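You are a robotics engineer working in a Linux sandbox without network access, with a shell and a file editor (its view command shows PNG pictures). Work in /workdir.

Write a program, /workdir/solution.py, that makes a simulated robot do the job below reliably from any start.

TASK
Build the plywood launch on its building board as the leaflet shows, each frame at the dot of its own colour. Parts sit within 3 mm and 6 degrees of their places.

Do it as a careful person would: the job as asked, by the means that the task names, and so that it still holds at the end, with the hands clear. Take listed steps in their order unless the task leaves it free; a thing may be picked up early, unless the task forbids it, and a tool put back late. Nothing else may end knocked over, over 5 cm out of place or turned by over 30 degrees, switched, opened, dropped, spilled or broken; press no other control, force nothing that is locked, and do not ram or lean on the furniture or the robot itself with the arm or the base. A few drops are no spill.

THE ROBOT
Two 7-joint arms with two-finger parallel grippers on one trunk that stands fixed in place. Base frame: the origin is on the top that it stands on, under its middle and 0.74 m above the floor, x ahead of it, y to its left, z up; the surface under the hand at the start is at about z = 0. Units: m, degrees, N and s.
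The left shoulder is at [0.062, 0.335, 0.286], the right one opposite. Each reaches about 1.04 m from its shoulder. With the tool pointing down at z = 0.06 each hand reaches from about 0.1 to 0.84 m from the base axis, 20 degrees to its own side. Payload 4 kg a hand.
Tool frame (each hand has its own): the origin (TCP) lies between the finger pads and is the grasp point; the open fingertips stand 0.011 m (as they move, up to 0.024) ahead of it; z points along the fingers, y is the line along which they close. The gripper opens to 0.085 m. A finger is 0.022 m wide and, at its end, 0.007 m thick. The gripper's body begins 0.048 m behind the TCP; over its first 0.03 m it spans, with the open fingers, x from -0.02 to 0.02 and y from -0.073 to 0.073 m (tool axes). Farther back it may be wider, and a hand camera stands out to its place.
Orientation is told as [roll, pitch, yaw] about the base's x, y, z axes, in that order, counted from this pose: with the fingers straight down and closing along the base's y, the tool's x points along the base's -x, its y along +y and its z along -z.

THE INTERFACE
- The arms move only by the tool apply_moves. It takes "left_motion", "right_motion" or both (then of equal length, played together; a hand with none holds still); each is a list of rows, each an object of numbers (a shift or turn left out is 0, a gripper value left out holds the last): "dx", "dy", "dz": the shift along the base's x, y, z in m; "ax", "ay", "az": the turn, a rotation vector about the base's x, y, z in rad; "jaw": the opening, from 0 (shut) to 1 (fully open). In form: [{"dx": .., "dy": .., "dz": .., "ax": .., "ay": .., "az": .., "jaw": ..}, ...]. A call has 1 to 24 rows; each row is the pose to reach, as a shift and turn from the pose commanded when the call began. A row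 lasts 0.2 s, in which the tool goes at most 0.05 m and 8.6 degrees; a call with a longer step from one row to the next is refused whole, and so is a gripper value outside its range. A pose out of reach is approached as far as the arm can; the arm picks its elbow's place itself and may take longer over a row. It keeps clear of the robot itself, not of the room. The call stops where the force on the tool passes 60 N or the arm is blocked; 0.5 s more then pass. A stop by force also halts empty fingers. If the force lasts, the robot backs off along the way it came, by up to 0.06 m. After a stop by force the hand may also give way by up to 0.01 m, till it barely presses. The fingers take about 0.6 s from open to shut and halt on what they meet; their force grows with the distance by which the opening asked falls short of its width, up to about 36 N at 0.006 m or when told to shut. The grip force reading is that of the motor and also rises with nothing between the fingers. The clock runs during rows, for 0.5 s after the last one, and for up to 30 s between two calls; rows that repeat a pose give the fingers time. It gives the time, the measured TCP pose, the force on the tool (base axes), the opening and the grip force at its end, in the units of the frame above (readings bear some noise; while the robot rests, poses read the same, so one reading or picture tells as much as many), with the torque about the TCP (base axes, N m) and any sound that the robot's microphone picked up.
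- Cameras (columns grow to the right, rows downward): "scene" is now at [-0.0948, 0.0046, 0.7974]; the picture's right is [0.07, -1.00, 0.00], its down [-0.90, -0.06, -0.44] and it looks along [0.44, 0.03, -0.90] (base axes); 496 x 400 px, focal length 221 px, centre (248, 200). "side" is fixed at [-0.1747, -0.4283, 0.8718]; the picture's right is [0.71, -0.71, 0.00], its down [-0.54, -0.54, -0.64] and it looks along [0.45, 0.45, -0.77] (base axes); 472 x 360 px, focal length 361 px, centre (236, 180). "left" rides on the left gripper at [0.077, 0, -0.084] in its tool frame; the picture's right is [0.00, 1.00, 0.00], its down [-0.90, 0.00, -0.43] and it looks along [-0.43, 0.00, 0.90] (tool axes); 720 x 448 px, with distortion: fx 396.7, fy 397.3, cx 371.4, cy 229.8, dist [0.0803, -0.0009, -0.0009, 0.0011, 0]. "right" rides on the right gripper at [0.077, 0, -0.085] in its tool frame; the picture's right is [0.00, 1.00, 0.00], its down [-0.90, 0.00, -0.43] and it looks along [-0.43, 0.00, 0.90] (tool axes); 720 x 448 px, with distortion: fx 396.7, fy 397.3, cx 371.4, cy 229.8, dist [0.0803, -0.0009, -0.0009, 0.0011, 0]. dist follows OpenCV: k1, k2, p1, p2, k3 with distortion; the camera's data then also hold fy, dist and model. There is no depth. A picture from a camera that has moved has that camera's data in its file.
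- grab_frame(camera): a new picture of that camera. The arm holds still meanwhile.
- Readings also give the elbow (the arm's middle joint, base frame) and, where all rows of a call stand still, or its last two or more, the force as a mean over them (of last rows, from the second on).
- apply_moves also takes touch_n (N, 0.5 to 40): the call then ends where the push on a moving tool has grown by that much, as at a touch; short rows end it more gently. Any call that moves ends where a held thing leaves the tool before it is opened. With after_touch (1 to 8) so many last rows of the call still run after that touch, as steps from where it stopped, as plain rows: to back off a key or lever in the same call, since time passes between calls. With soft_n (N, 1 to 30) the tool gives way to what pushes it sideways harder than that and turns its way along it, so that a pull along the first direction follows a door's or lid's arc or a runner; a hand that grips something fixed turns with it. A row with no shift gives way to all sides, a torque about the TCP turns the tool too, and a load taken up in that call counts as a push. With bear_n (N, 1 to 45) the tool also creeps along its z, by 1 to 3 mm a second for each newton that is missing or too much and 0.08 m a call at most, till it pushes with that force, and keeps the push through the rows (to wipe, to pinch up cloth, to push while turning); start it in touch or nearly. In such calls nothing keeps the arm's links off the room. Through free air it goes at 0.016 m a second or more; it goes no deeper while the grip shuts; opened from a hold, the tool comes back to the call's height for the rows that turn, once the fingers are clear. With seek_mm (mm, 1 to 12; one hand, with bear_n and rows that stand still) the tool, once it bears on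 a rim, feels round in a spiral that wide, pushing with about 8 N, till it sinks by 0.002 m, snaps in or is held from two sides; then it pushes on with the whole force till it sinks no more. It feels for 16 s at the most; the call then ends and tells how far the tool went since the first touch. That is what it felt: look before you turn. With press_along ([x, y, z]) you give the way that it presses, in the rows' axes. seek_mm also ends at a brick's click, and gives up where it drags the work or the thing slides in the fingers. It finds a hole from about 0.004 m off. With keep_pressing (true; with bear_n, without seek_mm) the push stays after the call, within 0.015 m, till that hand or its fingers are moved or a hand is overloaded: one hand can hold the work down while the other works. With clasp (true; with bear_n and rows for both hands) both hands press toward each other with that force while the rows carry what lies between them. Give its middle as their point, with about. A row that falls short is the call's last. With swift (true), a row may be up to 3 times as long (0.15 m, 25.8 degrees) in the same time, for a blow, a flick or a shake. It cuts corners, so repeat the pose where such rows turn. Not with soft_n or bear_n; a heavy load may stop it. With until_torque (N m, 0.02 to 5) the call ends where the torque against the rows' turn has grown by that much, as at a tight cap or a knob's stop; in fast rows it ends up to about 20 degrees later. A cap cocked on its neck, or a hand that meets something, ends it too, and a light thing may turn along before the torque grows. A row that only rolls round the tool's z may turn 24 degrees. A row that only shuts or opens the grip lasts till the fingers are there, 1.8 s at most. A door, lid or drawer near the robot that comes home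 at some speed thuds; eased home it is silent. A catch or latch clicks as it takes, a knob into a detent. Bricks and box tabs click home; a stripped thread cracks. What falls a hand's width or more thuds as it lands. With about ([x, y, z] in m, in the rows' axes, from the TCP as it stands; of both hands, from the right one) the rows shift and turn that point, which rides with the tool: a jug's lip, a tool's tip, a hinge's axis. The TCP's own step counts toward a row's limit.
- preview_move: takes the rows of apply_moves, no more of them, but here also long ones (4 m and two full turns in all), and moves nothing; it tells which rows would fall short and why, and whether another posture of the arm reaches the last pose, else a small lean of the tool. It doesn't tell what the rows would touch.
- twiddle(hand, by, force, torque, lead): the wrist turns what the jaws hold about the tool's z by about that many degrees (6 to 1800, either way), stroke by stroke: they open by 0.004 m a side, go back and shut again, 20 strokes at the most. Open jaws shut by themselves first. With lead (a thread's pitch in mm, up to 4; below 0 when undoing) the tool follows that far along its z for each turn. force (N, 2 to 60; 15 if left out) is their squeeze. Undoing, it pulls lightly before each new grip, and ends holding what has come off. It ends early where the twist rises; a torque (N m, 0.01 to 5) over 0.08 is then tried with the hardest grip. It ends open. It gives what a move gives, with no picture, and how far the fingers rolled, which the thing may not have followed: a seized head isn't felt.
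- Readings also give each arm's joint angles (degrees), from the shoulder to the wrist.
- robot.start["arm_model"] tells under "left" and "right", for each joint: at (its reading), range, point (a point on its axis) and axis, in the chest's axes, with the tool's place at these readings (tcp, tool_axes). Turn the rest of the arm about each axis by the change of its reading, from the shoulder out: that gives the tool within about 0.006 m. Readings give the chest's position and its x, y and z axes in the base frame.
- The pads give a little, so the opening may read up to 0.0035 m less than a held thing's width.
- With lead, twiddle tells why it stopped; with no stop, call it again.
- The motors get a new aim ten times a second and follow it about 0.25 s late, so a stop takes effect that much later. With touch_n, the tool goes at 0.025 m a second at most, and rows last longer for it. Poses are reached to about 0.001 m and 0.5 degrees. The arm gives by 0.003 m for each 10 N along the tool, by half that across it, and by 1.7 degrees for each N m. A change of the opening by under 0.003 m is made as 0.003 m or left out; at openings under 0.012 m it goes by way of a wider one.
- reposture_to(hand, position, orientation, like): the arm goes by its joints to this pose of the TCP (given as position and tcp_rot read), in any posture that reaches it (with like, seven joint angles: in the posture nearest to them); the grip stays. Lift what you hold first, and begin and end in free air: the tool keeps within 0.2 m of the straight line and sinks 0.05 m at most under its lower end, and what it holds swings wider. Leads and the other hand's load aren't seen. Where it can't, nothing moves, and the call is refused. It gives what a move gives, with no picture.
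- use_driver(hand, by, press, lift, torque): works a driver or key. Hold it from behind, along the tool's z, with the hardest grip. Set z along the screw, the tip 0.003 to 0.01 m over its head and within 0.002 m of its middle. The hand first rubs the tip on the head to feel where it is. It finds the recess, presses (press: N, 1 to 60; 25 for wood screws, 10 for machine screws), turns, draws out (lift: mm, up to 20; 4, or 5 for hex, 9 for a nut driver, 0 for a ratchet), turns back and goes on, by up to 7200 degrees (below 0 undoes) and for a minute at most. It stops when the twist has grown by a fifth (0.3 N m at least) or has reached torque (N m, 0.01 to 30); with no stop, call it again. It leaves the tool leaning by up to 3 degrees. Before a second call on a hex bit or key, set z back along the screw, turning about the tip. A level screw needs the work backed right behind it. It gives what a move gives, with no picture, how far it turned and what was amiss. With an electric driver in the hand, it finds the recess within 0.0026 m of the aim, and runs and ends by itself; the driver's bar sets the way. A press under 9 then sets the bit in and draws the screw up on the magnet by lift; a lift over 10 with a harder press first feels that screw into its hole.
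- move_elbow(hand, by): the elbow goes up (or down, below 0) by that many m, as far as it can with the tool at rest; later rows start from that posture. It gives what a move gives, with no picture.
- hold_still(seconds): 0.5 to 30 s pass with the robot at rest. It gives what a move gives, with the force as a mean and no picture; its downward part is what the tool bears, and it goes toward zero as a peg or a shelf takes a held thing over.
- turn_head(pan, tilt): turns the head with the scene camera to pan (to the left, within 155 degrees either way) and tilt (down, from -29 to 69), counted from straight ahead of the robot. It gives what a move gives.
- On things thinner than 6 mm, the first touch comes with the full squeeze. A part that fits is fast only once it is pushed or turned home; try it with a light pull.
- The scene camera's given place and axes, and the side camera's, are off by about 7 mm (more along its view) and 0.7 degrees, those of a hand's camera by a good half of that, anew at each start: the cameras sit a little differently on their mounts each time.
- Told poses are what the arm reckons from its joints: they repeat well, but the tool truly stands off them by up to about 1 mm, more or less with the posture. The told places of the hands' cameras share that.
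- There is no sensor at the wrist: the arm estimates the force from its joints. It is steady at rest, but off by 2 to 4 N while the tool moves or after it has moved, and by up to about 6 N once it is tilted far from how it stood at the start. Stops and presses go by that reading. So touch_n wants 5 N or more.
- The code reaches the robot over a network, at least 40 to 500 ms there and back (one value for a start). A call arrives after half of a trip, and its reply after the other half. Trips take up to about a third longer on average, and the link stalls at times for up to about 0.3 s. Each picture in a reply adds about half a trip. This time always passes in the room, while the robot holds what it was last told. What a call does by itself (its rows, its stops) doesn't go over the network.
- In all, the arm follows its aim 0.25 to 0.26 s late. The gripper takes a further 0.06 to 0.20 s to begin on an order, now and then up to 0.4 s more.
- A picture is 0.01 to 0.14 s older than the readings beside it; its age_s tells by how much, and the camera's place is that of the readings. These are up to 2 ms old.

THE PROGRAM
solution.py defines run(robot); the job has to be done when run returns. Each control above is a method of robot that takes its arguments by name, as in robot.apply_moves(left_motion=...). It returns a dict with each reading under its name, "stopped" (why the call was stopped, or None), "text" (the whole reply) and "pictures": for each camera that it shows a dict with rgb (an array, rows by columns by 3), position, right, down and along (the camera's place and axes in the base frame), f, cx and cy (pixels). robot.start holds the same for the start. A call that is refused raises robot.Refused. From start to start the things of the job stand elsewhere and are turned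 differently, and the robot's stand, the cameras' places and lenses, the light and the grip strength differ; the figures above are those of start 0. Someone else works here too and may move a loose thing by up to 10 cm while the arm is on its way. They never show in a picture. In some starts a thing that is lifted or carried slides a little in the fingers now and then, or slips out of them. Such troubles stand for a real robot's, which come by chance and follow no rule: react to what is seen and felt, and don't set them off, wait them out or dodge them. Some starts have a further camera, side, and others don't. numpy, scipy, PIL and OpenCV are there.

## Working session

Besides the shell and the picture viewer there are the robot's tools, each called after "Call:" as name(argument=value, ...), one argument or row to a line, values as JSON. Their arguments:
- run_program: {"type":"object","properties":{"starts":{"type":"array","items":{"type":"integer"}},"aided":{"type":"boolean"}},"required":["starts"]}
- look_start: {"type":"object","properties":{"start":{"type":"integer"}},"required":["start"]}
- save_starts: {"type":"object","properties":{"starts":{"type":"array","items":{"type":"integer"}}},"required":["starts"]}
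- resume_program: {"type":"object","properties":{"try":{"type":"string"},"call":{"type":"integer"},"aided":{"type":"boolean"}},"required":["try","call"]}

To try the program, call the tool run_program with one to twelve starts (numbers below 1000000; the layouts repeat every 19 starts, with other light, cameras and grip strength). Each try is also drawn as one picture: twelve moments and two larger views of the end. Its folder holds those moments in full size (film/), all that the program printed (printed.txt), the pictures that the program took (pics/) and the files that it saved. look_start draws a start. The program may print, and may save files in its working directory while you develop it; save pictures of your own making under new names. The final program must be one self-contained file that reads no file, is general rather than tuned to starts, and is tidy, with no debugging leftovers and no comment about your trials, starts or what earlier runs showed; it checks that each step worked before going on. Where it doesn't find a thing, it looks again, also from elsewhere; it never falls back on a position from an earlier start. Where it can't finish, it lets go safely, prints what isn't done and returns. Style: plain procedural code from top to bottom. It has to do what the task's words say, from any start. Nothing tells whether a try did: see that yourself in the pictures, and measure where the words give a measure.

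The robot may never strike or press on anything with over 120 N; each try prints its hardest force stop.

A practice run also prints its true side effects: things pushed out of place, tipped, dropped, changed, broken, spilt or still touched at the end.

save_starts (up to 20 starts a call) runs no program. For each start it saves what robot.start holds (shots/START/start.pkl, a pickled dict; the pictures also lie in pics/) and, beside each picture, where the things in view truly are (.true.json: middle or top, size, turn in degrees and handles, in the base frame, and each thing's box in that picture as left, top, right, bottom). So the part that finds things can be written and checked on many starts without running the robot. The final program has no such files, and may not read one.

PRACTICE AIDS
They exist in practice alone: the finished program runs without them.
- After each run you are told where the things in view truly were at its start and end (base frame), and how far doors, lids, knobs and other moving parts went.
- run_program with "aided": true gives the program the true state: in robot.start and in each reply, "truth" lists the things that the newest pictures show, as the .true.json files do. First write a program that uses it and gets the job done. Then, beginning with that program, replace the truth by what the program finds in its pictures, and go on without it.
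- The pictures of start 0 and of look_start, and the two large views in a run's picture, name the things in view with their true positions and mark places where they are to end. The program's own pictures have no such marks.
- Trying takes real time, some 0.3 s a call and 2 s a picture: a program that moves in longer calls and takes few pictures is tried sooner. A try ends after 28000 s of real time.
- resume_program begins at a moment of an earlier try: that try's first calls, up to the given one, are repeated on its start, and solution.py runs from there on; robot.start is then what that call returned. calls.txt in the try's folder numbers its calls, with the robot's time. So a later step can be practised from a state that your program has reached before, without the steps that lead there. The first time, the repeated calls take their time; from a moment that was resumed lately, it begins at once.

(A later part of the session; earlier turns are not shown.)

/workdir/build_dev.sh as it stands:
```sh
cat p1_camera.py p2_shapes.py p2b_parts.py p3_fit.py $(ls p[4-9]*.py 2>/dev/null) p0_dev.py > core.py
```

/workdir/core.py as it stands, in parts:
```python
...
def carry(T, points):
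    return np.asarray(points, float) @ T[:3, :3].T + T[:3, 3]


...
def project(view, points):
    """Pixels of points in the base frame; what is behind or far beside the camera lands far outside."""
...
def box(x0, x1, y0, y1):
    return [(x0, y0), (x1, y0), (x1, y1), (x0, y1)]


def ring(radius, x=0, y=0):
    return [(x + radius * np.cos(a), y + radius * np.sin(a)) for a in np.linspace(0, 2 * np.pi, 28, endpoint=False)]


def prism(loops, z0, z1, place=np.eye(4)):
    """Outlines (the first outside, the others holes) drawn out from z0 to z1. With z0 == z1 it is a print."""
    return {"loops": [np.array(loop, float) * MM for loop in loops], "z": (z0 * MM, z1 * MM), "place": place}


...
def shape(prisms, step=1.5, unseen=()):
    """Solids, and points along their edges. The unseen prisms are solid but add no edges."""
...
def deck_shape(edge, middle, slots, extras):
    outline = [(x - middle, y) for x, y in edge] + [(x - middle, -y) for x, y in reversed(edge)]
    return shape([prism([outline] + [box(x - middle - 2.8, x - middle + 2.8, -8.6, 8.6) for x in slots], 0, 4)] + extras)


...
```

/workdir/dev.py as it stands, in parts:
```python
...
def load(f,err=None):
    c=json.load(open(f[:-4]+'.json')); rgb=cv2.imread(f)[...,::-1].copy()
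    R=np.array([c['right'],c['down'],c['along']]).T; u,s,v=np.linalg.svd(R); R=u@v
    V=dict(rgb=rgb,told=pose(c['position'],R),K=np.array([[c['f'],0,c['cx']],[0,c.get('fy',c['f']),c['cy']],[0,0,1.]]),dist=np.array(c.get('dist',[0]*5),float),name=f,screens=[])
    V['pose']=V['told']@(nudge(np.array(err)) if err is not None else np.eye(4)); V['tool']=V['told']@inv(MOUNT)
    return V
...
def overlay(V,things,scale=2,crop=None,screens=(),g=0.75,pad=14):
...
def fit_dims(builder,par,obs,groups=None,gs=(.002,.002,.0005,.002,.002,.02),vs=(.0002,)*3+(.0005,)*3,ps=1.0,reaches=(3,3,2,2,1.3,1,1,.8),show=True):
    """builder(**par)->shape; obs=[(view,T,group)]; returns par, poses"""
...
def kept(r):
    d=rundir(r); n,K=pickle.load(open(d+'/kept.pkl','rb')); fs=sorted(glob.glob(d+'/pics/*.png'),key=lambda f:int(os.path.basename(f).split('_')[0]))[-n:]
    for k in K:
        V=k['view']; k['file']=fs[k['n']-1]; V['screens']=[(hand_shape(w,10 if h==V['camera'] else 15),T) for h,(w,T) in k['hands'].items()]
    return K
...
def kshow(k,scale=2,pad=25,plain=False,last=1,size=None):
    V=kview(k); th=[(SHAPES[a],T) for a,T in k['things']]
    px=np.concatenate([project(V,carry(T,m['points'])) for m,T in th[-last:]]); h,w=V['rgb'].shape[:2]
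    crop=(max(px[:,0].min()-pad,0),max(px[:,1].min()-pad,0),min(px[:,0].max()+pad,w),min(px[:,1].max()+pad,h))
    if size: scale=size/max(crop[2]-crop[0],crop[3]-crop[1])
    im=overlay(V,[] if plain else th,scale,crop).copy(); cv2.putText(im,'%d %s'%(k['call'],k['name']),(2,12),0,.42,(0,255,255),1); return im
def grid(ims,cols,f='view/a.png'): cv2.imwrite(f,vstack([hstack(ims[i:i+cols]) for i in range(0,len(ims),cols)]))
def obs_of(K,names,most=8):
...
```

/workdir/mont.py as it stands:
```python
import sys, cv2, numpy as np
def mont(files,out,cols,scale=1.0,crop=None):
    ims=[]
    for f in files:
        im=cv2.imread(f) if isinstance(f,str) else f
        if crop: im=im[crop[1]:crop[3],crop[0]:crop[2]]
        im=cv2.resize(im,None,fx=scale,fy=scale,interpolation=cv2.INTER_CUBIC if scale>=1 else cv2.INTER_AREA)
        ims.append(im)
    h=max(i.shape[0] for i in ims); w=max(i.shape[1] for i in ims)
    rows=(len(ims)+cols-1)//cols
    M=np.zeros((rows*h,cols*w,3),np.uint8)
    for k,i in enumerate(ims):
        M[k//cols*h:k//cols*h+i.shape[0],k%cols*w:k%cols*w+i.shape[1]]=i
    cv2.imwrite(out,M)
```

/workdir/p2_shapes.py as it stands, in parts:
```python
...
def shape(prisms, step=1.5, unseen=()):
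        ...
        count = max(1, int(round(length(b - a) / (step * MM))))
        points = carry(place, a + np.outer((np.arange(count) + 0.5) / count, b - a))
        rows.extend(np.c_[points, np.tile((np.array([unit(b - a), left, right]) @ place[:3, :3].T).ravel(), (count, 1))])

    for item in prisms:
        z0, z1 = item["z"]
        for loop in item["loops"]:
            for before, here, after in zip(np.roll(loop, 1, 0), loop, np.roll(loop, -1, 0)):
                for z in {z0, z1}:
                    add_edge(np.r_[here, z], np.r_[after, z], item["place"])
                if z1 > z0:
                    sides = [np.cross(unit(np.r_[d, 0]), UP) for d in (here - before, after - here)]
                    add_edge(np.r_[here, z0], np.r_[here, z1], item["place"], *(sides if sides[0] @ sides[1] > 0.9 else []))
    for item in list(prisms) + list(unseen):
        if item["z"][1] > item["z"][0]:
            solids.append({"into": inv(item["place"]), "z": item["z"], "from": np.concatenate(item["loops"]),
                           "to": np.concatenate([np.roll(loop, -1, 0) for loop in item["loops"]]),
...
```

View /workdir/runs/015_start2/film.png

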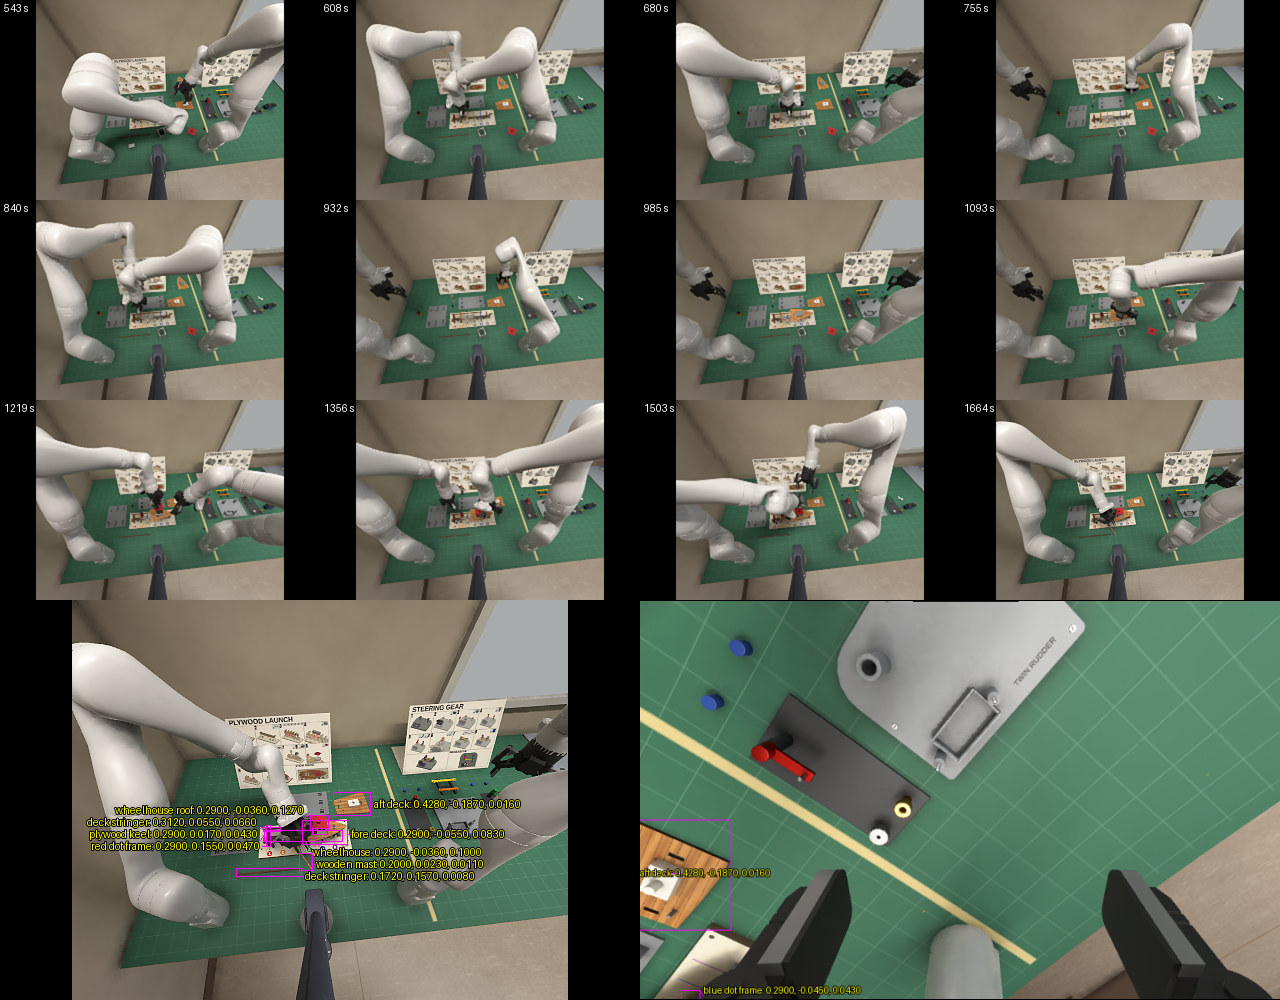

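```bash
cd /workdir && grep -v "  view" runs/015_start2/notes.txt | cut -c1-170
```

```text
 465  865 === part 12 fore deck call 465 real 74
 465  865 grip fore deck right cost 0.7 [-18.5 0.0 29.4 | 0.0 0.0 180.0] (0.0362, 0.0522)
 469  872 close fore deck 0.76 [-0.4 -0.3 -0.8 | -0.0 0.2 -0.0] true-est [-0.2 1.2 -0.0 | 0.0]
 471  873 close fore deck 0.74 [-0.2 0.3 -0.3 | -0.0 0.0 -0.0] true-est [0.1 0.9 0.3 | 0.0]
 473  876 down None [-0.0 -0.3 0.1 | -0.1 0.1 0.0] [1.7, 1.0, -1.6]
 474  878 shut 0.0372 27.0 [2.1, 1.1, -1.4]
 475  880 LOST stopped in row 3 ( 0.0092 [635.1 -287.9 53.5 | 180.0 0.5 7.1]
 475  880 TROUBLE the fore deck slipped out of the fingers
 485  909 spot fore deck 0.7 [439.5 364.1 0.3 | -0.1 -0.1 97.2]
 485  909 grip fore deck right cost 1.4 [-18.5 0.0 29.4 | 0.0 0.0 0.0] (0.0362, 0.0522)
 488  927 close fore deck 0.81 [0.1 0.4 -0.3 | -0.2 -0.0 -0.0] true-est [-0.7 -0.1 0.0 | -0.0]
 490  929 close fore deck 0.7 [0.1 0.1 0.2 | -0.2 0.1 -0.0] true-est [-0.9 -0.2 -0.2 | -0.0]
 492  932 down None [-0.4 -0.5 0.8 | 0.2 0.1 -0.2] [1.2, 1.3, -0.8]
 493  934 shut 0.0372 26.5 [1.1, 1.0, -0.4]
 499  951 watch [193.9 126.9 256.8 | 0.0 -20.0 -89.9] 2.2
 502  955   held [  1.1   0.2  -1.8 -15.7  -2.6   2. ] 0.6 1069 true-est [-0.2 -0.2 -1.8 | 0.3]
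 508  961   held [-0.5  0.  -0.1  9.8  3.3  3.1] 0.53 1033 true-est [0.0 -0.0 -0.7 | 0.4]
 508  961  miss [ 0.4 -0.2  9.6 -8.   5.8 -4.6]
 512  968  in stopped in row 6 ( [-0.5 -0.7 1.2 | -0.3 0.1 0.2] [1.8, 1.6, 0.4]
 514  968   held [  2.   -0.    1.7 -18.1  -4.1  -2.4] 0.52 864 true-est [-0.7 -1.9 0.3 | -0.2]
 514  968  gap -0.4
 518  973  done fore deck [-1.6 -0.5 -0.2 | 0.6 -0.6 0.4] 0.61 true-est [0.2 -2.1 0.2 | -0.3]
 519  979 === part 13 funnel call 519 real 114
 519  979 grip funnel left cost 0.3 [0.0 0.0 43.8 | 0.0 0.0 60.0] (0.024, 0.04)
 523  994 close funnel 0.82 [0.1 0.6 -0.2 | 0.1 -0.0 0.0] true-est [-0.3 -0.7 0.3 | -44.0]
 525  995 close funnel 0.75 [0.0 -0.3 -0.2 | -0.0 -0.0 0.0] true-est [-0.3 -0.4 0.5 | -44.0]
 527  999 down None [-0.1 0.2 -0.0 | -0.0 0.2 -0.2] [1.8, -0.8, 0.5]
 528 1000 shut 0.0232 26.6 [2.0, -0.2, -0.1]
 533 1016 watch [192.2 -0.3 291.2 | -0.0 -20.0 -179.9] 4.6
 536 1024   held [-0.5 -2.2  2.2 -9.   0.7 -1.1] 0.65 182 true-est [0.4 -2.2 2.9 | -44.1]
 542 1030   held [-1.3  1.8  0.4  3.7 15.3 -0.1] 0.69 172 true-est [1.0 -1.0 2.9 | -44.1]
 542 1030  miss [-0.8  1.3 17.6 -9.2  5.5  0. ]
 545 1032   held [-0.5  0.2  0.2  7.8  5.8 -0.7] 0.62 174 true-est [1.5 -0.4 3.8 | -44.2]
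 545 1032  miss [ 0.4  0.2 17.8 -9.3 -2.1 -0. ]
 549 1040  in None [-0.7 -0.2 -2.8 | 0.2 -0.1 -0.0] [1.4, 0.4, 1.6]
 551 1040   held [ 0.8 -0.1 -1.  -1.6 18.5  0.4] 0.71 112 true-est [1.3 -1.1 2.5 | -44.1]
 551 1040  gap -1.8
 555 1046  done funnel [-0.1 4.9 -1.2 | -1.1 -1.0 -149.8] 0.34 true-est [0.6 -0.1 -33.9 | -53.1]
 556 1054 === part 14 wheelhouse call 556 real 146
 556 1054 grip wheelhouse right cost 0.3 [0.0 0.0 43.9 | 0.0 0.0 0.0] (0.044, 0.06)
 561 1069 close wheelhouse 0.84 [0.4 0.7 0.4 | 0.1 0.1 0.0] true-est [0.0 0.5 -0.1 | 0.6]
 563 1071 close wheelhouse 0.86 [-0.2 0.1 0.0 | 0.0 0.0 0.0] true-est [-0.1 0.5 -0.1 | 0.6]
 565 1075 down None [0.2 -0.5 -0.3 | -0.1 -0.2 0.2] [-0.5, 3.0, -2.3]
 566 1076 shut 0.044 26.6 [-0.8, 3.1, -2.3]
 568 1080 LOST stopped in row 2 ( 0.0012 [170.1 -41.0 103.4 | 179.9 -0.1 15.7]
 568 1080 TROUBLE the wheelhouse slipped out of the fingers
 569 1081 SHORT 148.2 mm 45.3 deg t: 1080.7
left_position: [0.3298, 0.4351, 0.3]
left_tcp_rot: [0.1, 0.2, 179.8]
left_wrist_force: [0.7, 0.2, 1.7]
left_torque: [-0.02, 0.0, -0.06]
left_opening: 0.0404
left_gripper_force: 0.0
left_joint angles: [-2.2, -2.0, 18.8, 109.8, 0.5, 71.9, 21.1]
left_elbow: [0.047, 0.335, 0.7062]
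right_positi
 569 1081 TROUBLE the right hand didn't get there (stopped (right hand): the held thing left the tool; the commanded pose is now the measured one)
 578 1106 spot wheelhouse 0.68 [196.6 -118.7 -0.1 | -0.1 -0.1 105.4]
 586 1136 grip wheelhouse left cost 0.5 [0.0 0.0 43.9 | 0.0 0.0 0.0] (0.044, 0.06)
 589 1142 close wheelhouse 0.76 [0.6 -0.2 0.1 | 0.1 -0.2 0.2] true-est [0.1 0.4 -0.1 | 0.5]
 591 1144 close wheelhouse 0.73 [-0.1 0.1 0.2 | 0.0 -0.0 -0.0] true-est [-0.0 0.4 -0.3 | 0.5]
 593 1147 down None [0.2 0.0 -0.5 | -0.2 -0.1 0.1] [1.5, -1.8, -0.1]
 594 1149 shut 0.044 26.5 [1.2, -0.5, 0.9]
 599 1158 watch [294.1 -0.3 237.5 | -0.0 -25.0 -179.9] 3.1
 602 1164   held [ 1.6  0.2  0.8  1.9 -6.9 -1.1] 0.75 816 true-est [-0.8 -1.7 -0.4 | -0.1]
 608 1170   held [-0.   0.3  1.1 -0.4 -2.7  0.7] 0.76 843 true-est [-0.6 -2.1 0.6 | -0.4]
 608 1170  miss [ 0.4  0.  16.5 -7.1 -5.5  2.3]
 612 1177  in None [0.5 0.1 0.1 | -0.0 -0.3 0.1] [-1.4, 1.2, 6.8]
 614 1177   held [ 0.1  0.1  0.3  0.7  2.  -0.8] 0.78 788 true-est [-0.8 -2.1 1.3 | -0.5]
 614 1177  gap -0.2
 618 1183  done wheelhouse [-1.5 -0.7 -1.6 | 0.1 -0.0 0.6] 0.82 true-est [-0.5 -2.4 1.6 | -0.4]
 619 1191 === part 15 roof call 619 real 194
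 619 1191 grip roof left cost 1.9 [3.6 -2.1 38.1 | 0.0 -15.0 150.0] (0.0156, 0.0316)
 622 1196 close roof 0.7 [-1.0 -0.2 -0.1 | 0.1 -0.0 -0.2] true-est [1.0 0.7 0.2 | 0.4]
 624 1198 close roof 0.67 [-0.6 0.4 -0.3 | 0.0 0.1 -0.1] true-est [1.6 1.0 0.4 | 0.4]
 626 1202 down None [-0.0 -0.1 0.3 | 0.1 0.1 0.0] [-0.4, -0.3, 0.3]
 627 1203 shut 0.0156 27.0 [-0.4, 0.3, 1.1]
 632 1211 watch [278.6 -51.7 261.5 | -0.0 -25.0 150.1] 2.8
 635 1219   held [ 3.7 -0.2 -1.7  7.8  0.4  2.1] 0.5 541 true-est [-1.2 -2.5 -0.3 | -0.2]
 641 1225   held [-0.4  0.   1.   4.5 -4.2  4.7] 0.59 518 true-est [-1.0 -1.4 0.7 | 0.2]
 641 1225  miss [-0.9  0.4  8.8  4.5  1.  -9. ]
 646 1230   held [-0.5 -0.  -0.4 -9.3  5.4  3.4] 0.6 509 true-est [-0.1 -1.2 0.4 | 0.8]
 646 1230  miss [ 0.3  0.2  8.6 -6.3 -4.1 -0.6]
 650 1237  in None [0.2 0.3 -0.5 | 0.1 -0.0 -0.2] [0.4, 0.5, 3.7]
 652 1237   held [-0.6  0.4  0.5  0.3 12.1 -4.9] 0.59 510 true-est [-0.1 -0.5 0.8 | -0.3]
 652 1237  gap -1.0
 656 1243  done roof [-1.0 -1.3 -1.7 | 0.4 -0.8 -179.9] 0.69 true-est [0.1 -1.0 0.6 | 0.0]
 657 1253 === part 16 bollard call 657 real 226
 657 1253 grip bollard left cost 2.9 [4.2 -0.0 30.2 | 0.0 -15.0 180.0] (0.014, 0.03)
 660 1261 close bollard 0.79 [-0.3 0.2 0.1 | 0.0 -0.0 0.0] 
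 662 1263 close bollard 0.78 [0.2 -0.1 -0.0 | 0.0 -0.0 -0.0] 
 664 1266 down None [0.3 -0.2 0.3 | 0.2 -0.3 -0.1] [1.0, 0.6, 0.7]
 665 1267 shut 0.014 26.7 [0.8, -0.1, 2.4]
 671 1279 watch [48.8 -147.3 265.6 | -0.0 -20.0 105.1] 7.9
 676 1292   held [-0.3 -0.8 -3.1  5.  86.  -1.2] 0.66 94 
 682 1298   held [ 0.6 -0.3 -0.4  4.   4.  -1.2] 0.7 90 
 682 1298  miss [ 0.4  0.5 14.4  2.  -0.2  0. ]
 686 1305  in None [-0.5 0.2 -3.5 | -0.4 -0.0 -0.0] [1.3, 1.7, 1.1]
 688 1305   held [ 1.9  3.   1.8  0.  -5.4  0.4] 0.62 63 
 688 1305  gap -5.8
 692 1311  done bollard [2.7 -2.1 -5.4 | -1.6 0.7 0.0] 0.3 
 694 1322 === part 17 bollard call 694 real 259
 694 1322 grip bollard left cost 1.1 [0.0 0.0 28.1 | 0.0 0.0 -150.0] (0.014, 0.03)
 699 1333 close bollard 0.6 [-1.1 0.3 0.0 | -0.0 -0.0 -0.0] 
 701 1335 close bollard 0.75 [0.4 -0.1 0.0 | 0.0 -0.0 -0.0] 
 703 1338 down None [-0.5 -0.4 -0.5 | -0.3 0.3 -0.1] [1.1, -0.6, 1.1]
 704 1339 shut 0.014 27.1 [0.9, -0.5, 0.7]
 710 1350 watch [79.2 -87.2 265.3 | -0.0 -20.0 120.1] 7.8
 714 1359   held [ -0.3  -0.5   3.1   3.  116.4  -0.3] 0.64 90 
 720 1365   held [  0.1   0.3  -1.5   2.9 -16.8  -0.4] 0.62 101 
 720 1365  miss [-0.  -0.6 15.7  3.  19.3 -0. ]
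 725 1369   held [  0.6  -0.6  -0.4   1.5 -25.5  -0.2] 0.69 89 
 725 1369  miss [-0.6 -0.1 15.4  7.4 21.4 -0.1]
 730 1374   held [-0.1  0.3 -0.6  0.7  4.4 -0.3] 0.63 89 
 730 1374  miss [-0.3 -0.7 15.9  4.1 -3.3  0. ]
 734 1382  in None [0.2 0.8 -2.4 | 0.4 0.4 0.0] [0.3, 0.2, 3.1]
 736 1382   held [-0.5 -0.3  0.2  1.7 24.4 -0.3] 0.57 75 
 736 1382  gap -2.0
 740 1388  done bollard [0.7 0.7 -4.2 | -1.6 -1.0 0.9] 0.25 
 742 1398 === part 18 mast call 742 real 297
 742 1398 grip mast left cost 2.3 [-8.0 0.0 56.3 | 0.0 -30.0 0.0] (0.006, 0.022)
 747 1406 close mast 0.84 [1.5 -0.1 -0.1 | 0.0 -0.0 -0.0] 
 749 1408 close mast 0.81 [1.2 0.3 -0.2 | 0.0 -0.0 -0.0] 
 751 1412 down None [-0.6 0.2 -0.2 | -0.0 0.0 0.1] [0.8, -0.8, 1.5]
 752 1414 shut 0.008 25.9 [0.3, -0.9, 1.8]
 757 1423 watch [231.0 68.8 266.8 | 0.0 -30.0 -119.9] 2.4
 760 1428   held [ 2.1  1.7 -2.9  1.3  9.7 -0.7] 0.73 295 
 766 1434   held [ 0.8  0.1 -0.   0.4 -6.8 -0.1] 0.75 285 
 766 1434  miss [-0.2  0.1 16.9  6.4 -7.5  0. ]
 770 1442  in stopped in row 10  [0.6 -1.0 1.9 | -0.2 -0.1 0.0] [0.7, -0.1, 3.2]
 772 1442   held [  0.1   0.1  -0.1  -8.5 -27.8   4.8] 0.65 209 
 772 1442  gap 2.0
 775 1445   held [-0.1 -0.2  0.6  8.7 28.  -4.8] 0.8 291 
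 781 1452   held [ 0.2  0.1 -0.4  0.9 -2.3 -0.4] 0.74 284 
 781 1452  miss [-0.8 -0.5 17.1 -4.8 -1.7 -0. ]
 784 1458  in stopped in row 10  [1.1 -1.0 1.8 | -0.3 -0.2 -0.1] [0.9, -0.3, -0.3]
 786 1458   held [ -0.9   0.3  -0.3  -0.6 -42.9   0.5] 0.68 201 
 786 1458  gap 2.4
 789 1462   held [ 1.6 -1.1 -0.4  1.5 41.6 -0.6] 0.66 284 
 795 1468   held [-0.5  0.4  0.3 -5.1  4.8  3.5] 0.72 283 
 795 1468  miss [-0.  -0.1 16.7  4.6  5.1 -0. ]
 799 1477  in stopped in row 10  [0.1 -0.4 1.6 | 0.1 0.3 0.1] [0.4, -0.8, 0.0]
 801 1477   held [ -0.3   0.2  -0.5   1.3 -25.5  -0.5] 0.67 207 
 801 1477  gap 2.0
 804 1481   held [-0.8 -1.1  1.   3.  31.2 -1.5] 0.62 303 
 810 1487   held [ 0.3  0.2 -0.2  2.7 53.  -1.2] 0.66 263 
 810 1487  miss [-3.3  0.3 17.4 -6.8 55.3  0.2]
 815 1491   held [ 0.2  0.2 -0.5  0.3 -3.4  0.2] 0.65 258 
 815 1491  miss [-0.1 -0.3 16.2 -6.  -2.3 -0. ]
 819 1499  in stopped in row 10  [-0.2 -0.5 2.2 | 0.1 0.1 -0.1] [-0.7, 0.7, 1.7]
 821 1499   held [ -0.1   0.1   0.3  -2.  -16.3   1.5] 0.61 189 
 821 1499  gap 1.8
 823 1507 aside mast [150.0 -120.0 -0.0 | 0.0 0.0 180.0] 0.8931074299989155
 827 1520 set down stopped in row 12  [0.0 0.2 -0.4 | 0.1 -0.1 0.1] [0.6, 0.8, 3.0]
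 829 1524 TROUBLE the mast didn't go home
 829 1524 grip mast left cost 2.4 [4.0 -7.0 56.3 | 0.0 30.0 -60.0] (0.006, 0.022)
 834 1535 close mast 0.89 [-0.4 -0.6 -0.0 | 0.0 0.0 0.0] 
 836 1536 close mast 0.85 [-0.1 0.1 0.0 | 0.0 0.0 -0.0] 
 838 1540 down None [-0.3 -0.1 -0.1 | 0.3 0.0 -0.0] [2.2, 1.2, -0.7]
 839 1542 shut 0.006 24.8 [2.2, 1.4, -0.3]
 844 1554 watch [278.2 51.2 299.2 | -0.0 -25.0 -149.9] 3.2
 847 1559   held [-1.  -0.1 -0.9  0.2 -0.1  0.3] 0.69 170 
 853 1566   held [-0.2  0.1 -0.7 -3.3  3.7 -1.9] 0.76 159 
 853 1566  miss [ 0.8  0.3 16.2  1.3  1.4 -0. ]
 857 1574  in stopped in row 10  [-0.8 1.3 2.0 | -0.1 0.3 0.1] [0.4, -2.0, 1.3]
 859 1574   held [ -2.8   0.1  -1.2  -5.3 -45.2  -3.3] 0.65 100 
 859 1574  gap 1.8
 862 1578   held [ -0.    0.3   0.   -1.3 -44.5  -1.1] 0.64 170 
 868 1584   held [ 0.7 -0.5 -0.2  1.2  1.2  1.2] 0.67 159 
 868 1584  miss [-0.1  1.  18.5 -6.4  7.8  0. ]
 873 1589   held [ 0.2  0.5 -0.1  5.9 -0.8  3.5] 0.78 178 
 873 1589  miss [-0.2  0.9 17.7 -6.4  3.4  0. ]
 875 1594  in stopped in row 5 ( [-0.6 1.5 14.9 | 0.0 0.1 0.0] [-0.2, -1.2, -1.7]
 877 1594   held [ 0.1 -0.4  0.1 -3.9 36.9 -2.7] 0.61 152 
 877 1594  gap 14.8
 880 1598   held [ -0.9  -0.1  -0.5  -4.2 -34.3  -3.1] 0.61 163 
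 886 1604   held [ 0.7  0.2 -0.2 -3.4 -0.8 -2.5] 0.59 152 
 886 1604  miss [ 0.1  0.2 16.4 -3.4 -6.4 -0. ]
 890 1610  in stopped in row 4 ( [-0.4 1.1 15.1 | 0.3 0.5 0.1] [0.5, -0.8, -2.3]
 892 1610   held [ 0.4  0.4  0.5  8.3 -6.4  5.9] 0.73 152 
 892 1610  gap 15.0
 895 1614   held [-1.2 -0.2 -0.5 -2.9 -1.4 -2.3] 0.68 149 
 901 1620   held [0.4 0.  0.4 4.9 6.9 3.1] 0.7 165 
 901 1620  miss [-0.1  1.1 16.2 -6.5 -2.4 -0. ]
 906 1625   held [-0.3  0.   0.2 -2.7 -0.5 -2.3] 0.69 170 
 906 1625  miss [-0.5  0.7 17.3 -8.5 -2.6 -0. ]
 910 1631  in stopped in row 5 ( [-0.5 0.4 14.1 | -0.0 0.2 0.0] [1.7, -0.9, -0.3]
 912 1631   held [ 0.2 -0.2 -0.6 -1.9  2.6 -1.5] 0.61 142 
 912 1631  gap 14.8
 914 1640 aside mast [150.0 -120.0 -0.0 | 0.0 0.0 180.0] 0.975591892974488
 915 1640 refused left [ 36.   3. -20. 132. -12.   9.  16.] [ 12.  17. -37. 111. -27.  66. 116.]
 920 1654 set down stopped in row 10  [0.6 0.1 -1.2 | -0.2 -0.1 -0.1] [0.1, -1.7, 1.2]
 922 1658 TROUBLE the mast didn't go home
 922 1658 grip mast left cost 2.4 [4.0 -7.0 56.3 | 0.0 30.0 -60.0] (0.006, 0.022)
 927 1664 close mast 0.15 [-0.8 1.2 -0.0 | 0.0 0.0 -0.0] 
 927 1664 TROUBLE the mast isn't where it was
```

```bash
cd /workdir && python3 -c "
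from dev import *
K=kept(15)
sel=[(760,'held mast'),(766,'held mast'),(772,'held mast'),(635,'held roof'),(536,'held funnel'),(714,'held bollard')]
ims=[]
for c,n in sel:
    for k in K:
        if k['call']==c and k['name']==n: ims.append(kshow(k,size=330,pad=22,plain=True))
grid(ims,4)
"
```

```text
(no output)
```

View /workdir/view/a.png

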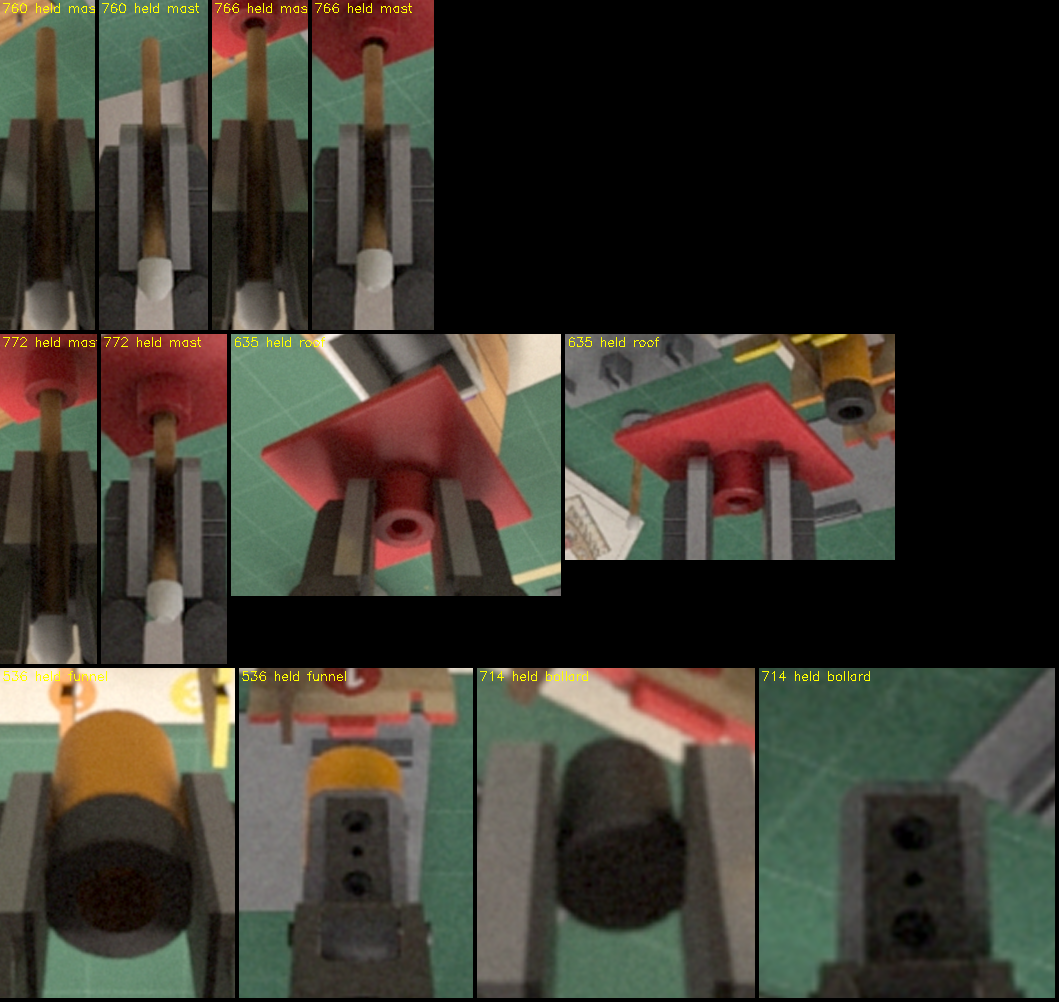

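```bash
cd /workdir && ls runs/015_start2/pics | tail -4; python3 - <<'E'
import json,glob
seen={}
for f in glob.glob('shots/*/pics/*.true.json')+glob.glob('runs/*/pics/*.true.json'):
    for t in json.load(open(f))['things']:
        seen.setdefault(t['name'],t)
for k,t in seen.items(): print({a:b for a,b in t.items() if a not in ('box',)})
E
```

```text
973_right.json
973_right.png
988_left.json
988_left.png
{'name': 'plywood keel', 'centre': [0.495, -0.083, 0.035], 'size': [0.306, 0.004, 0.062], 'yaw': -90.0, 'tilt': 0, 'foot_top_z': [0.004, 0.066]}
{'name': 'red dot frame', 'centre': [0.285, 0.255, 0.039], 'size': [0.004, 0.07, 0.069], 'yaw': -90.0, 'tilt': 0, 'foot_top_z': [0.004, 0.073]}
{'name': 'orange dot frame', 'centre': [0.415, 0.15, 0.035], 'size': [0.004, 0.085, 0.062], 'yaw': -90.0, 'tilt': 0, 'foot_top_z': [0.004, 0.066]}
{'name': 'yellow dot frame', 'centre': [0.415, 0.203, 0.039], 'size': [0.004, 0.098, 0.069], 'yaw': -90.0, 'tilt': 0, 'foot_top_z': [0.004, 0.073]}
{'name': 'green dot frame', 'centre': [0.285, 0.15, 0.039], 'size': [0.004, 0.092, 0.069], 'yaw': -90.0, 'tilt': 0, 'foot_top_z': [0.004, 0.073]}
{'name': 'blue dot frame', 'centre': [0.415, 0.255, 0.035], 'size': [0.004, 0.077, 0.062], 'yaw': -90.0, 'tilt': 0, 'foot_top_z': [0.004, 0.066]}
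{'name': 'purple dot frame', 'centre': [0.285, 0.203, 0.039], 'size': [0.004, 0.046, 0.069], 'yaw': -90.0, 'tilt': 0, 'foot_top_z': [0.004, 0.073]}
{'name': 'ballast saddle', 'centre': [0.157, 0.234, 0.011], 'size': [0.04, 0.024, 0.022], 'yaw': 47.0, 'tilt': 0, 'foot_top_z': [0.0, 0.022]}
{'name': 'deck stringer', 'centre': [0.322, -0.183, 0.015], 'size': [0.226, 0.004, 0.015], 'yaw': 2.0, 'tilt': 0, 'foot_top_z': [0.007, 0.022]}
{'name': 'aft deck', 'centre': [0.399, -0.338, 0.016], 'size': [0.139, 0.104, 0.032], 'yaw': -84.0, 'tilt': 0, 'foot_top_z': [0.0, 0.032]}
{'name': 'fore deck', 'centre': [0.589, -0.356, 0.009], 'size': [0.167, 0.104, 0.018], 'yaw': 21.0, 'tilt': 0, 'foot_top_z': [0.0, 0.018]}
{'name': 'wheelhouse', 'centre': [0.097, -0.186, 0.022], 'size': [0.05, 0.044, 0.044], 'yaw': -25.0, 'tilt': 0, 'foot_top_z': [0.0, 0.044]}
{'name': 'wheelhouse roof', 'centre': [0.209, -0.371, 0.012], 'size': [0.057, 0.051, 0.024], 'yaw': 3.0, 'tilt': 0, 'foot_top_z': [0.0, 0.024]}
{'name': 'ship funnel', 'centre': [0.392, -0.234, 0.021], 'size': [0.024, 0.024, 0.042], 'yaw': -94.0, 'tilt': 0, 'foot_top_z': [0.0, 0.042]}
```

```bash
cd /workdir && ls runs/010_start0; tail -12 runs/010_start0/printed.txt | cut -c1-200; tail -12 runs/010_start0/calls.txt; grep -n -E "^(47[3-6]|56[5-9]) " runs/015_start2/calls.txt
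```

```text
calls.txt
film
film.png
kept.pkl
notes.txt
pics
printed.txt
solution.py
state_2.pkl
state_end.pkl
the left arm was stopped on its way (stopped (left hand): the held thing left the tool; the commanded pose is now the measured one)
the orange frame wasn't found
the orange frame wasn't found
the orange frame isn't fitted
t 451.0 calls 207 real 161
196 429.1 s apply_moves
197 432.5 s reposture_to
198 435.8 s reposture_to
199 435.9 s grab_frame
200 440.3 s reposture_to
201 440.3 s grab_frame
202 444.0 s reposture_to
203 444.1 s grab_frame
204 448.7 s reposture_to
205 448.8 s grab_frame
206 451.0 s reposture_to
207 451.0 s grab_frame
473:473 876.4 s apply_moves
474:474 878.3 s apply_moves
475:475 879.7 s apply_moves
476:476 881.3 s apply_moves
565:565 1074.8 s apply_moves
566:566 1076.4 s apply_moves
567:567 1077.9 s apply_moves
568:568 1079.5 s apply_moves
569:569 1080.7 s reposture_to
```

```bash
cd /workdir && grep -B8 -A3 -i "stopped on its way\|LOST\|slipped" runs/010_start0/notes.txt | cut -c1-160 | head -30; sed -n '100,125p' runs/010_start0/calls.txt | tr '\n' ';'
```

```text
  94  192 === part 2 orange frame call 94 real 58
  94  192 grip orange frame left cost 0.6 [0.0 0.0 70.0 | 0.0 0.0 90.0] (0.004, 0.02)
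  99  202 close orange frame 0.79 [0.6 -0.1 0.0 | -0.0 -0.1 0.3] true-est [-0.6 -0.9 -0.1 | -0.1]
 101  204 close orange frame 0.9 [0.3 0.1 0.1 | 0.0 -0.1 -0.1] true-est [-0.5 -1.2 -0.2 | 0.0]
 103  207 down None [-0.2 0.1 -0.3 | 0.3 -0.2 -0.3] [0.2, 1.1, -0.4]
 104  208 shut 0.0041 32.2 [0.8, 0.2, -0.4]
 108  215 TROUBLE the left arm was stopped on its way (stopped (left hand): the held thing left the tool; the commanded pose is now the measured one)
 132  269 spot orange frame 0.0 None
 157  329 spot orange frame 0.11 [26.2 237.9 4.4 | 0.0 0.2 -92.6]
 157  329 TROUBLE the orange frame wasn't found
100 203.6 s apply_moves;101 203.6 s grab_frame;102 205.0 s apply_moves;103 206.6 s apply_moves;104 207.9 s apply_moves;105 209.1 s apply_moves;106 210.0 s apply_moves;107 211.3 s apply_moves;108 214.6 s reposture_to;109 216.1 s apply_moves;110 219.0 s reposture_to;111 219.1 s grab_frame;112 223.7 s reposture_to;113 223.8 s grab_frame;114 229.2 s reposture_to;115 229.2 s grab_frame;116 239.2 s reposture_to;117 239.3 s grab_frame;118 241.4 s reposture_to;119 241.5 s grab_frame;120 243.7 s reposture_to;121 244.7 s apply_moves;122 248.0 s reposture_to;123 251.2 s reposture_to;124 251.3 s grab_frame;125 255.8 s reposture_to;
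```

```bash
cd /workdir && cat > t9.py <<'E'
from dev import *
K=kept(15)
def show(b,p,obs,P,n=4,size=260):
    M=b(**p); out=[]
    for i in np.linspace(0,len(obs)-1,n).astype(int):
        V=obs[i][0]; px=project(V,carry(P[i],M['points'])); c=(*np.maximum(px.min(0)-12,0),*(px.max(0)+12)); out.append(overlay(V,[(M,P[i])],size/max(c[2]-c[0],c[3]-c[1]),c))
    return out
ims=[]
def mast(r,R,h,H): return shape([prism([ring(R)],h,H),prism([ring(r)],0,h)],1)
obs=obs_of([k for k in K if k['call'] in(760,766,775,781,847,853,862,868,834,836)],['held mast','close mast'],10)
p,P=fit_dims(mast,dict(r=3,R=4,h=70,H=77),obs,gs=(.002,.002,.003,.02,.02,1e-5),ps=3); ims+=show(mast,p,obs,P)
def fore(a,b,w,h): return deck_shape([(126, 52), (150, 50.2), (200, 42.7), (247, 27.2), (293.3, 3)], 209.5, (150, 247),[prism([box(a,b,-w,w)], 4, h)])
obs=obs_of([k for k in K if k['call']!=469],['close fore deck','held fore deck','done fore deck'])
p,P=fit_dims(fore,dict(a=-40,b=3,w=18.5,h=17.5),obs,gs=(.002,.002,.002,.005,.005,.02)); ims+=show(fore,p,obs,P)
def roof(t,r,i,H): return shape([prism([box(-28.5, 28.5, -25.5, 25.5)], 6, t),prism([ring(r), ring(i)], t, H)])
obs=obs_of(K,['close roof','held roof','done roof'])
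p,P=fit_dims(roof,dict(t=10,r=7.8,i=3.3,H=23.5),obs,gs=(.002,.002,.002,.01,.01,.02)); ims+=show(roof,p,obs,P)
def fun(r,R,i,h,H): return shape([prism([ring(r)], 0, h), prism([ring(R),ring(i)], h, H)])
obs=obs_of([k for k in K if k['call']<550],['close funnel','held funnel'])
p,P=fit_dims(fun,dict(r=11.6,R=12,i=6.4,h=30,H=42),obs,gs=(.002,.002,.001,.01,.01,1e-5),ps=2); ims+=show(fun,p,obs,P)
def bol(r,R,h,H): return shape([prism([ring(R)], h, H), prism([ring(r)], 0, h)], 1)
obs=obs_of([k for k in K if k['call'] not in(688,736)],['close bollard','held bollard'])
p,P=fit_dims(bol,dict(r=6,R=7,h=12,H=15),obs,gs=(.002,.002,.001,.01,.01,1e-5),ps=2); ims+=show(bol,p,obs,P)
grid(ims,4)
E
python3 t9.py
```

```text
r=2.85(0.02) R=4.45(0.03) h=70.25(0.10) H=77.46(0.17) | inl 0.78
 groups [[0.1, -0.0, -0.2, -2.3, 0.6, 0.0], [0.1, -0.1, -0.2, 0.3, -0.3, -0.0], [0.1, -0.0, -0.2, 2.1, -0.3, 0.0], [0.1, -0.1, -0.2, 1.5, 0.6, -0.0], [0.1, -0.1, 0.9, 0.7, -0.3, -0.0], [-0.2, 0.2, 0.9, 4.2, 3.3, 0.0], [-0.2, -0.2, -0.5, 6.3, -2.2, 0.0], [-0.2, 0.0, -0.3, 1.1, 2.8, 0.0], [-0.1, 0.1, -0.3, 0.9, 1.7, 0.0], [-0.3, -0.1, -0.3, -3.0, 5.6, -0.0]]
a=-40.09(0.03) b=3.13(0.06) w=18.65(0.03) h=16.42(0.07) | inl 0.78
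 groups [[-0.1, 0.0, 0.0, -1.8, -1.6, -0.5], [0.0, -0.0, 0.0, 1.4, 0.6, 0.2], [0.0, -0.2, -0.0, 10.1, 0.2, 0.8], [0.3, -0.1, -0.1, 1.0, -0.5, -1.0], [0.2, -0.3, -0.1, 2.4, 5.0, -5.9], [1.0, -0.1, 0.3, -11.6, 2.6, -1.6], [0.4, 0.1, 0.6, -11.8, 2.5, -1.1]]
t=10.00(0.00) r=8.07(0.05) i=4.10(0.04) H=24.09(0.08) | inl 0.71
 groups [[-0.4, 0.3, -0.3, 5.5, 2.1, -1.4], [0.1, -0.1, 0.3, 3.5, 1.3, -0.7], [-0.1, 0.2, 0.1, -0.8, -0.1, 4.0], [0.3, 0.0, 0.5, -5.4, 1.4, 3.0], [0.3, 0.0, 0.4, -2.6, 1.8, 0.7], [-0.2, -0.0, -0.0, 2.2, 8.5, 0.7], [-0.0, 0.0, 0.2, 3.6, -0.4, -2.2]]
r=12.04(0.05) R=11.85(0.05) i=6.45(0.05) h=29.42(0.21) H=41.39(0.23) | inl 0.74
 groups [[0.2, 0.3, -0.4, -4.3, 0.6, -0.0], [0.2, 0.2, -0.6, -9.7, 5.4, 0.0], [-0.0, -0.0, 0.3, -4.7, 4.6, 0.0], [-0.1, -0.2, 0.5, -2.9, -4.0, -0.0], [-0.1, -0.3, 0.8, 2.2, -1.4, 0.0]]
r=5.68(0.04) R=6.91(0.04) h=12.61(0.25) H=15.47(0.00) | inl 0.75
 groups [[1.0, -0.0, 0.5, -0.5, -3.2, 0.0], [1.3, 0.0, 0.4, 1.0, -1.7, 0.0], [-0.8, -0.3, -1.1, -0.4, 3.0, -0.0], [-1.3, -0.4, -1.4, -3.3, 3.0, -0.0], [0.5, 0.4, 0.3, 6.7, -6.6, -0.0], [0.4, 0.2, -0.2, 0.9, 4.5, -0.0], [0.6, 0.4, 0.2, 4.1, 6.6, 0.0], [0.4, 0.2, -0.1, -1.7, 2.4, 0.0]]
```

View /workdir/view/a.png

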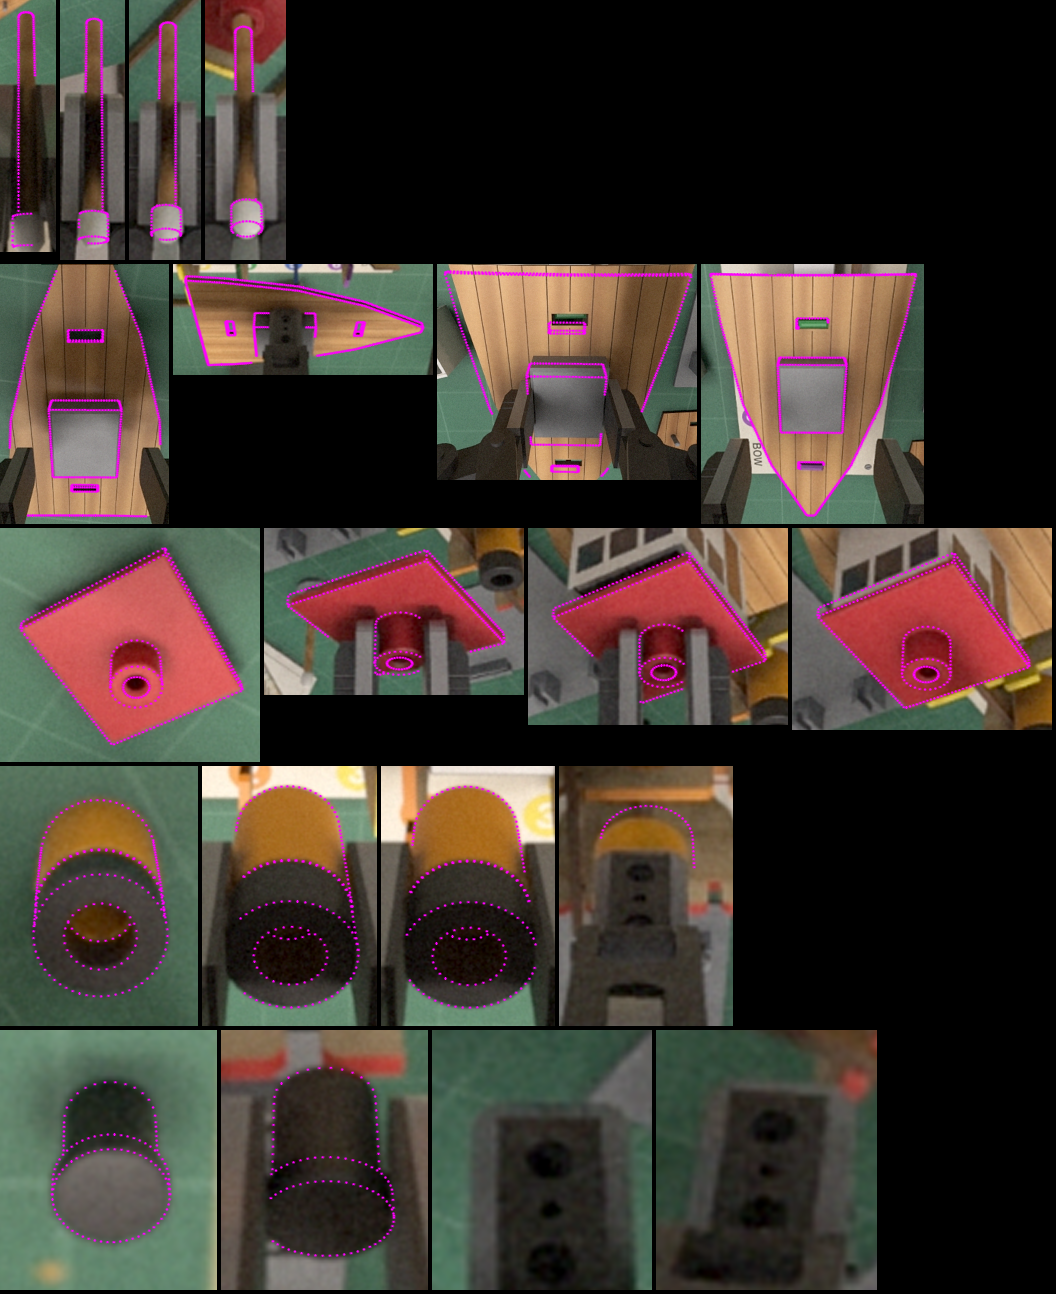

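```bash
cd /workdir && sed -i 's/for z in {z0, z1}:/for z in sorted({z0, z1}):/' p2_shapes.py && sh build_dev.sh && cat > t9.py <<'E'
from dev import *
K=kept(15)
def show(b,p,obs,P,n=4,size=300):
    M=b(**p); out=[]
    for i in np.linspace(0,len(obs)-1,n).astype(int):
        V=obs[i][0]; px=project(V,carry(P[i],M['points'])); c=(*np.maximum(px.min(0)-12,0),*(px.max(0)+12)); out.append(overlay(V,[(M,P[i])],size/max(c[2]-c[0],c[3]-c[1]),c))
    return out
ims=[]
def roof(a,b,u,t,r,i,H): return shape([prism([box(-a, a, -b, b)], u, t),prism([ring(r), ring(i)], t, H)])
obs=obs_of(K,['close roof'])
p,P=fit_dims(roof,dict(a=28.5,b=25.5,u=6.9,t=10.1,r=7.9,i=4,H=24),obs,gs=(.002,.002,.0003,.002,.002,.02)); 
obs=obs_of(K,['close roof','held roof','done roof'])
p,P=fit_dims(roof,dict(a=28.5,b=25.5,u=6.9,t=10.1,r=7.9,i=4,H=24),obs,gs=(.002,.002,.001,.01,.01,.02)); ims+=show(roof,p,obs,P)
def bol(r,R,h,H): return shape([prism([ring(R)], h, H), prism([ring(r)], 0, h)], 1)
obs=obs_of([k for k in K if k['call'] not in(688,736)],['close bollard','held bollard'])
p,P=fit_dims(bol,dict(r=6,R=7,h=12,H=15),obs,gs=(.002,.002,.001,.01,.01,1e-5),ps=2)
def wh(a,b,c,d,H): 
    items = [prism([box(-a, a, -b, b), box(-c, c, -d, d)], 0, H)]
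    return shape(items)
obs=obs_of(K,['close wheelhouse'])
p,P=fit_dims(wh,dict(a=25,b=22,c=22,d=19,H=44),obs,gs=(.002,.002,.0003,.002,.002,.02))
ims+=[kshow(k,size=300,plain=True) for k in K if k['name']=='close wheelhouse'][:2]+[kshow(k,size=300,plain=True) for k in K if k['name']=='done wheelhouse'][:2]
grid(ims,4)
E
python3 t9.py
```

```text
a=28.50(0.12) b=25.78(0.11) u=9.84(0.53) t=9.86(0.53) r=7.48(0.08) i=2.95(0.08) H=22.12(0.49) | inl 0.92
 groups [[-0.2, 0.0, -0.2, -1.0, 0.8, 1.0], [0.2, -0.5, 0.3, 0.5, -0.4, -1.8]]
a=28.45(0.04) b=25.39(0.03) u=7.36(0.33) t=10.25(0.33) r=7.66(0.04) i=4.04(0.05) H=23.46(0.33) | inl 0.72
 groups [[0.1, 0.0, -0.0, 5.6, -2.1, -2.2], [0.7, -0.4, 0.5, 4.0, -2.8, -2.0], [-0.1, 0.6, -0.4, -4.8, 2.8, 1.7], [0.1, 0.3, -0.1, -11.9, 5.1, 7.0], [0.1, 0.2, -0.2, -5.0, 2.6, 5.3], [0.8, 0.0, 0.2, 0.4, 10.1, -3.0], [0.4, -0.0, 0.2, -3.9, 11.3, 3.0]]
r=5.68(0.04) R=6.90(0.04) h=12.21(0.17) H=15.74(0.12) | inl 0.75
 groups [[1.0, 0.0, 0.6, -0.2, -2.7, 0.0], [1.4, 0.0, 0.5, 1.2, -1.0, 0.0], [-0.8, -0.3, -1.1, -1.0, 3.9, -0.0], [-1.3, -0.4, -1.4, -4.6, 2.8, 0.0], [0.5, 0.4, 0.2, 6.5, -6.9, -0.0], [0.4, 0.1, -0.2, 0.8, 3.9, -0.0], [0.5, 0.4, 0.1, 4.8, 6.4, 0.0], [0.4, 0.2, -0.1, -1.4, 2.0, 0.0]]
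a=25.02(0.05) b=22.09(0.03) c=21.90(0.06) d=18.83(0.03) H=43.83(0.14) | inl 0.82
 groups [[-0.0, -0.0, 0.1, 0.2, 0.2, 0.2], [0.1, -0.0, -0.1, -0.5, 0.3, -0.5], [0.1, -0.0, -0.0, -0.0, -0.9, -0.6], [0.1, -0.0, -0.1, -0.4, 0.3, -0.1]]
```

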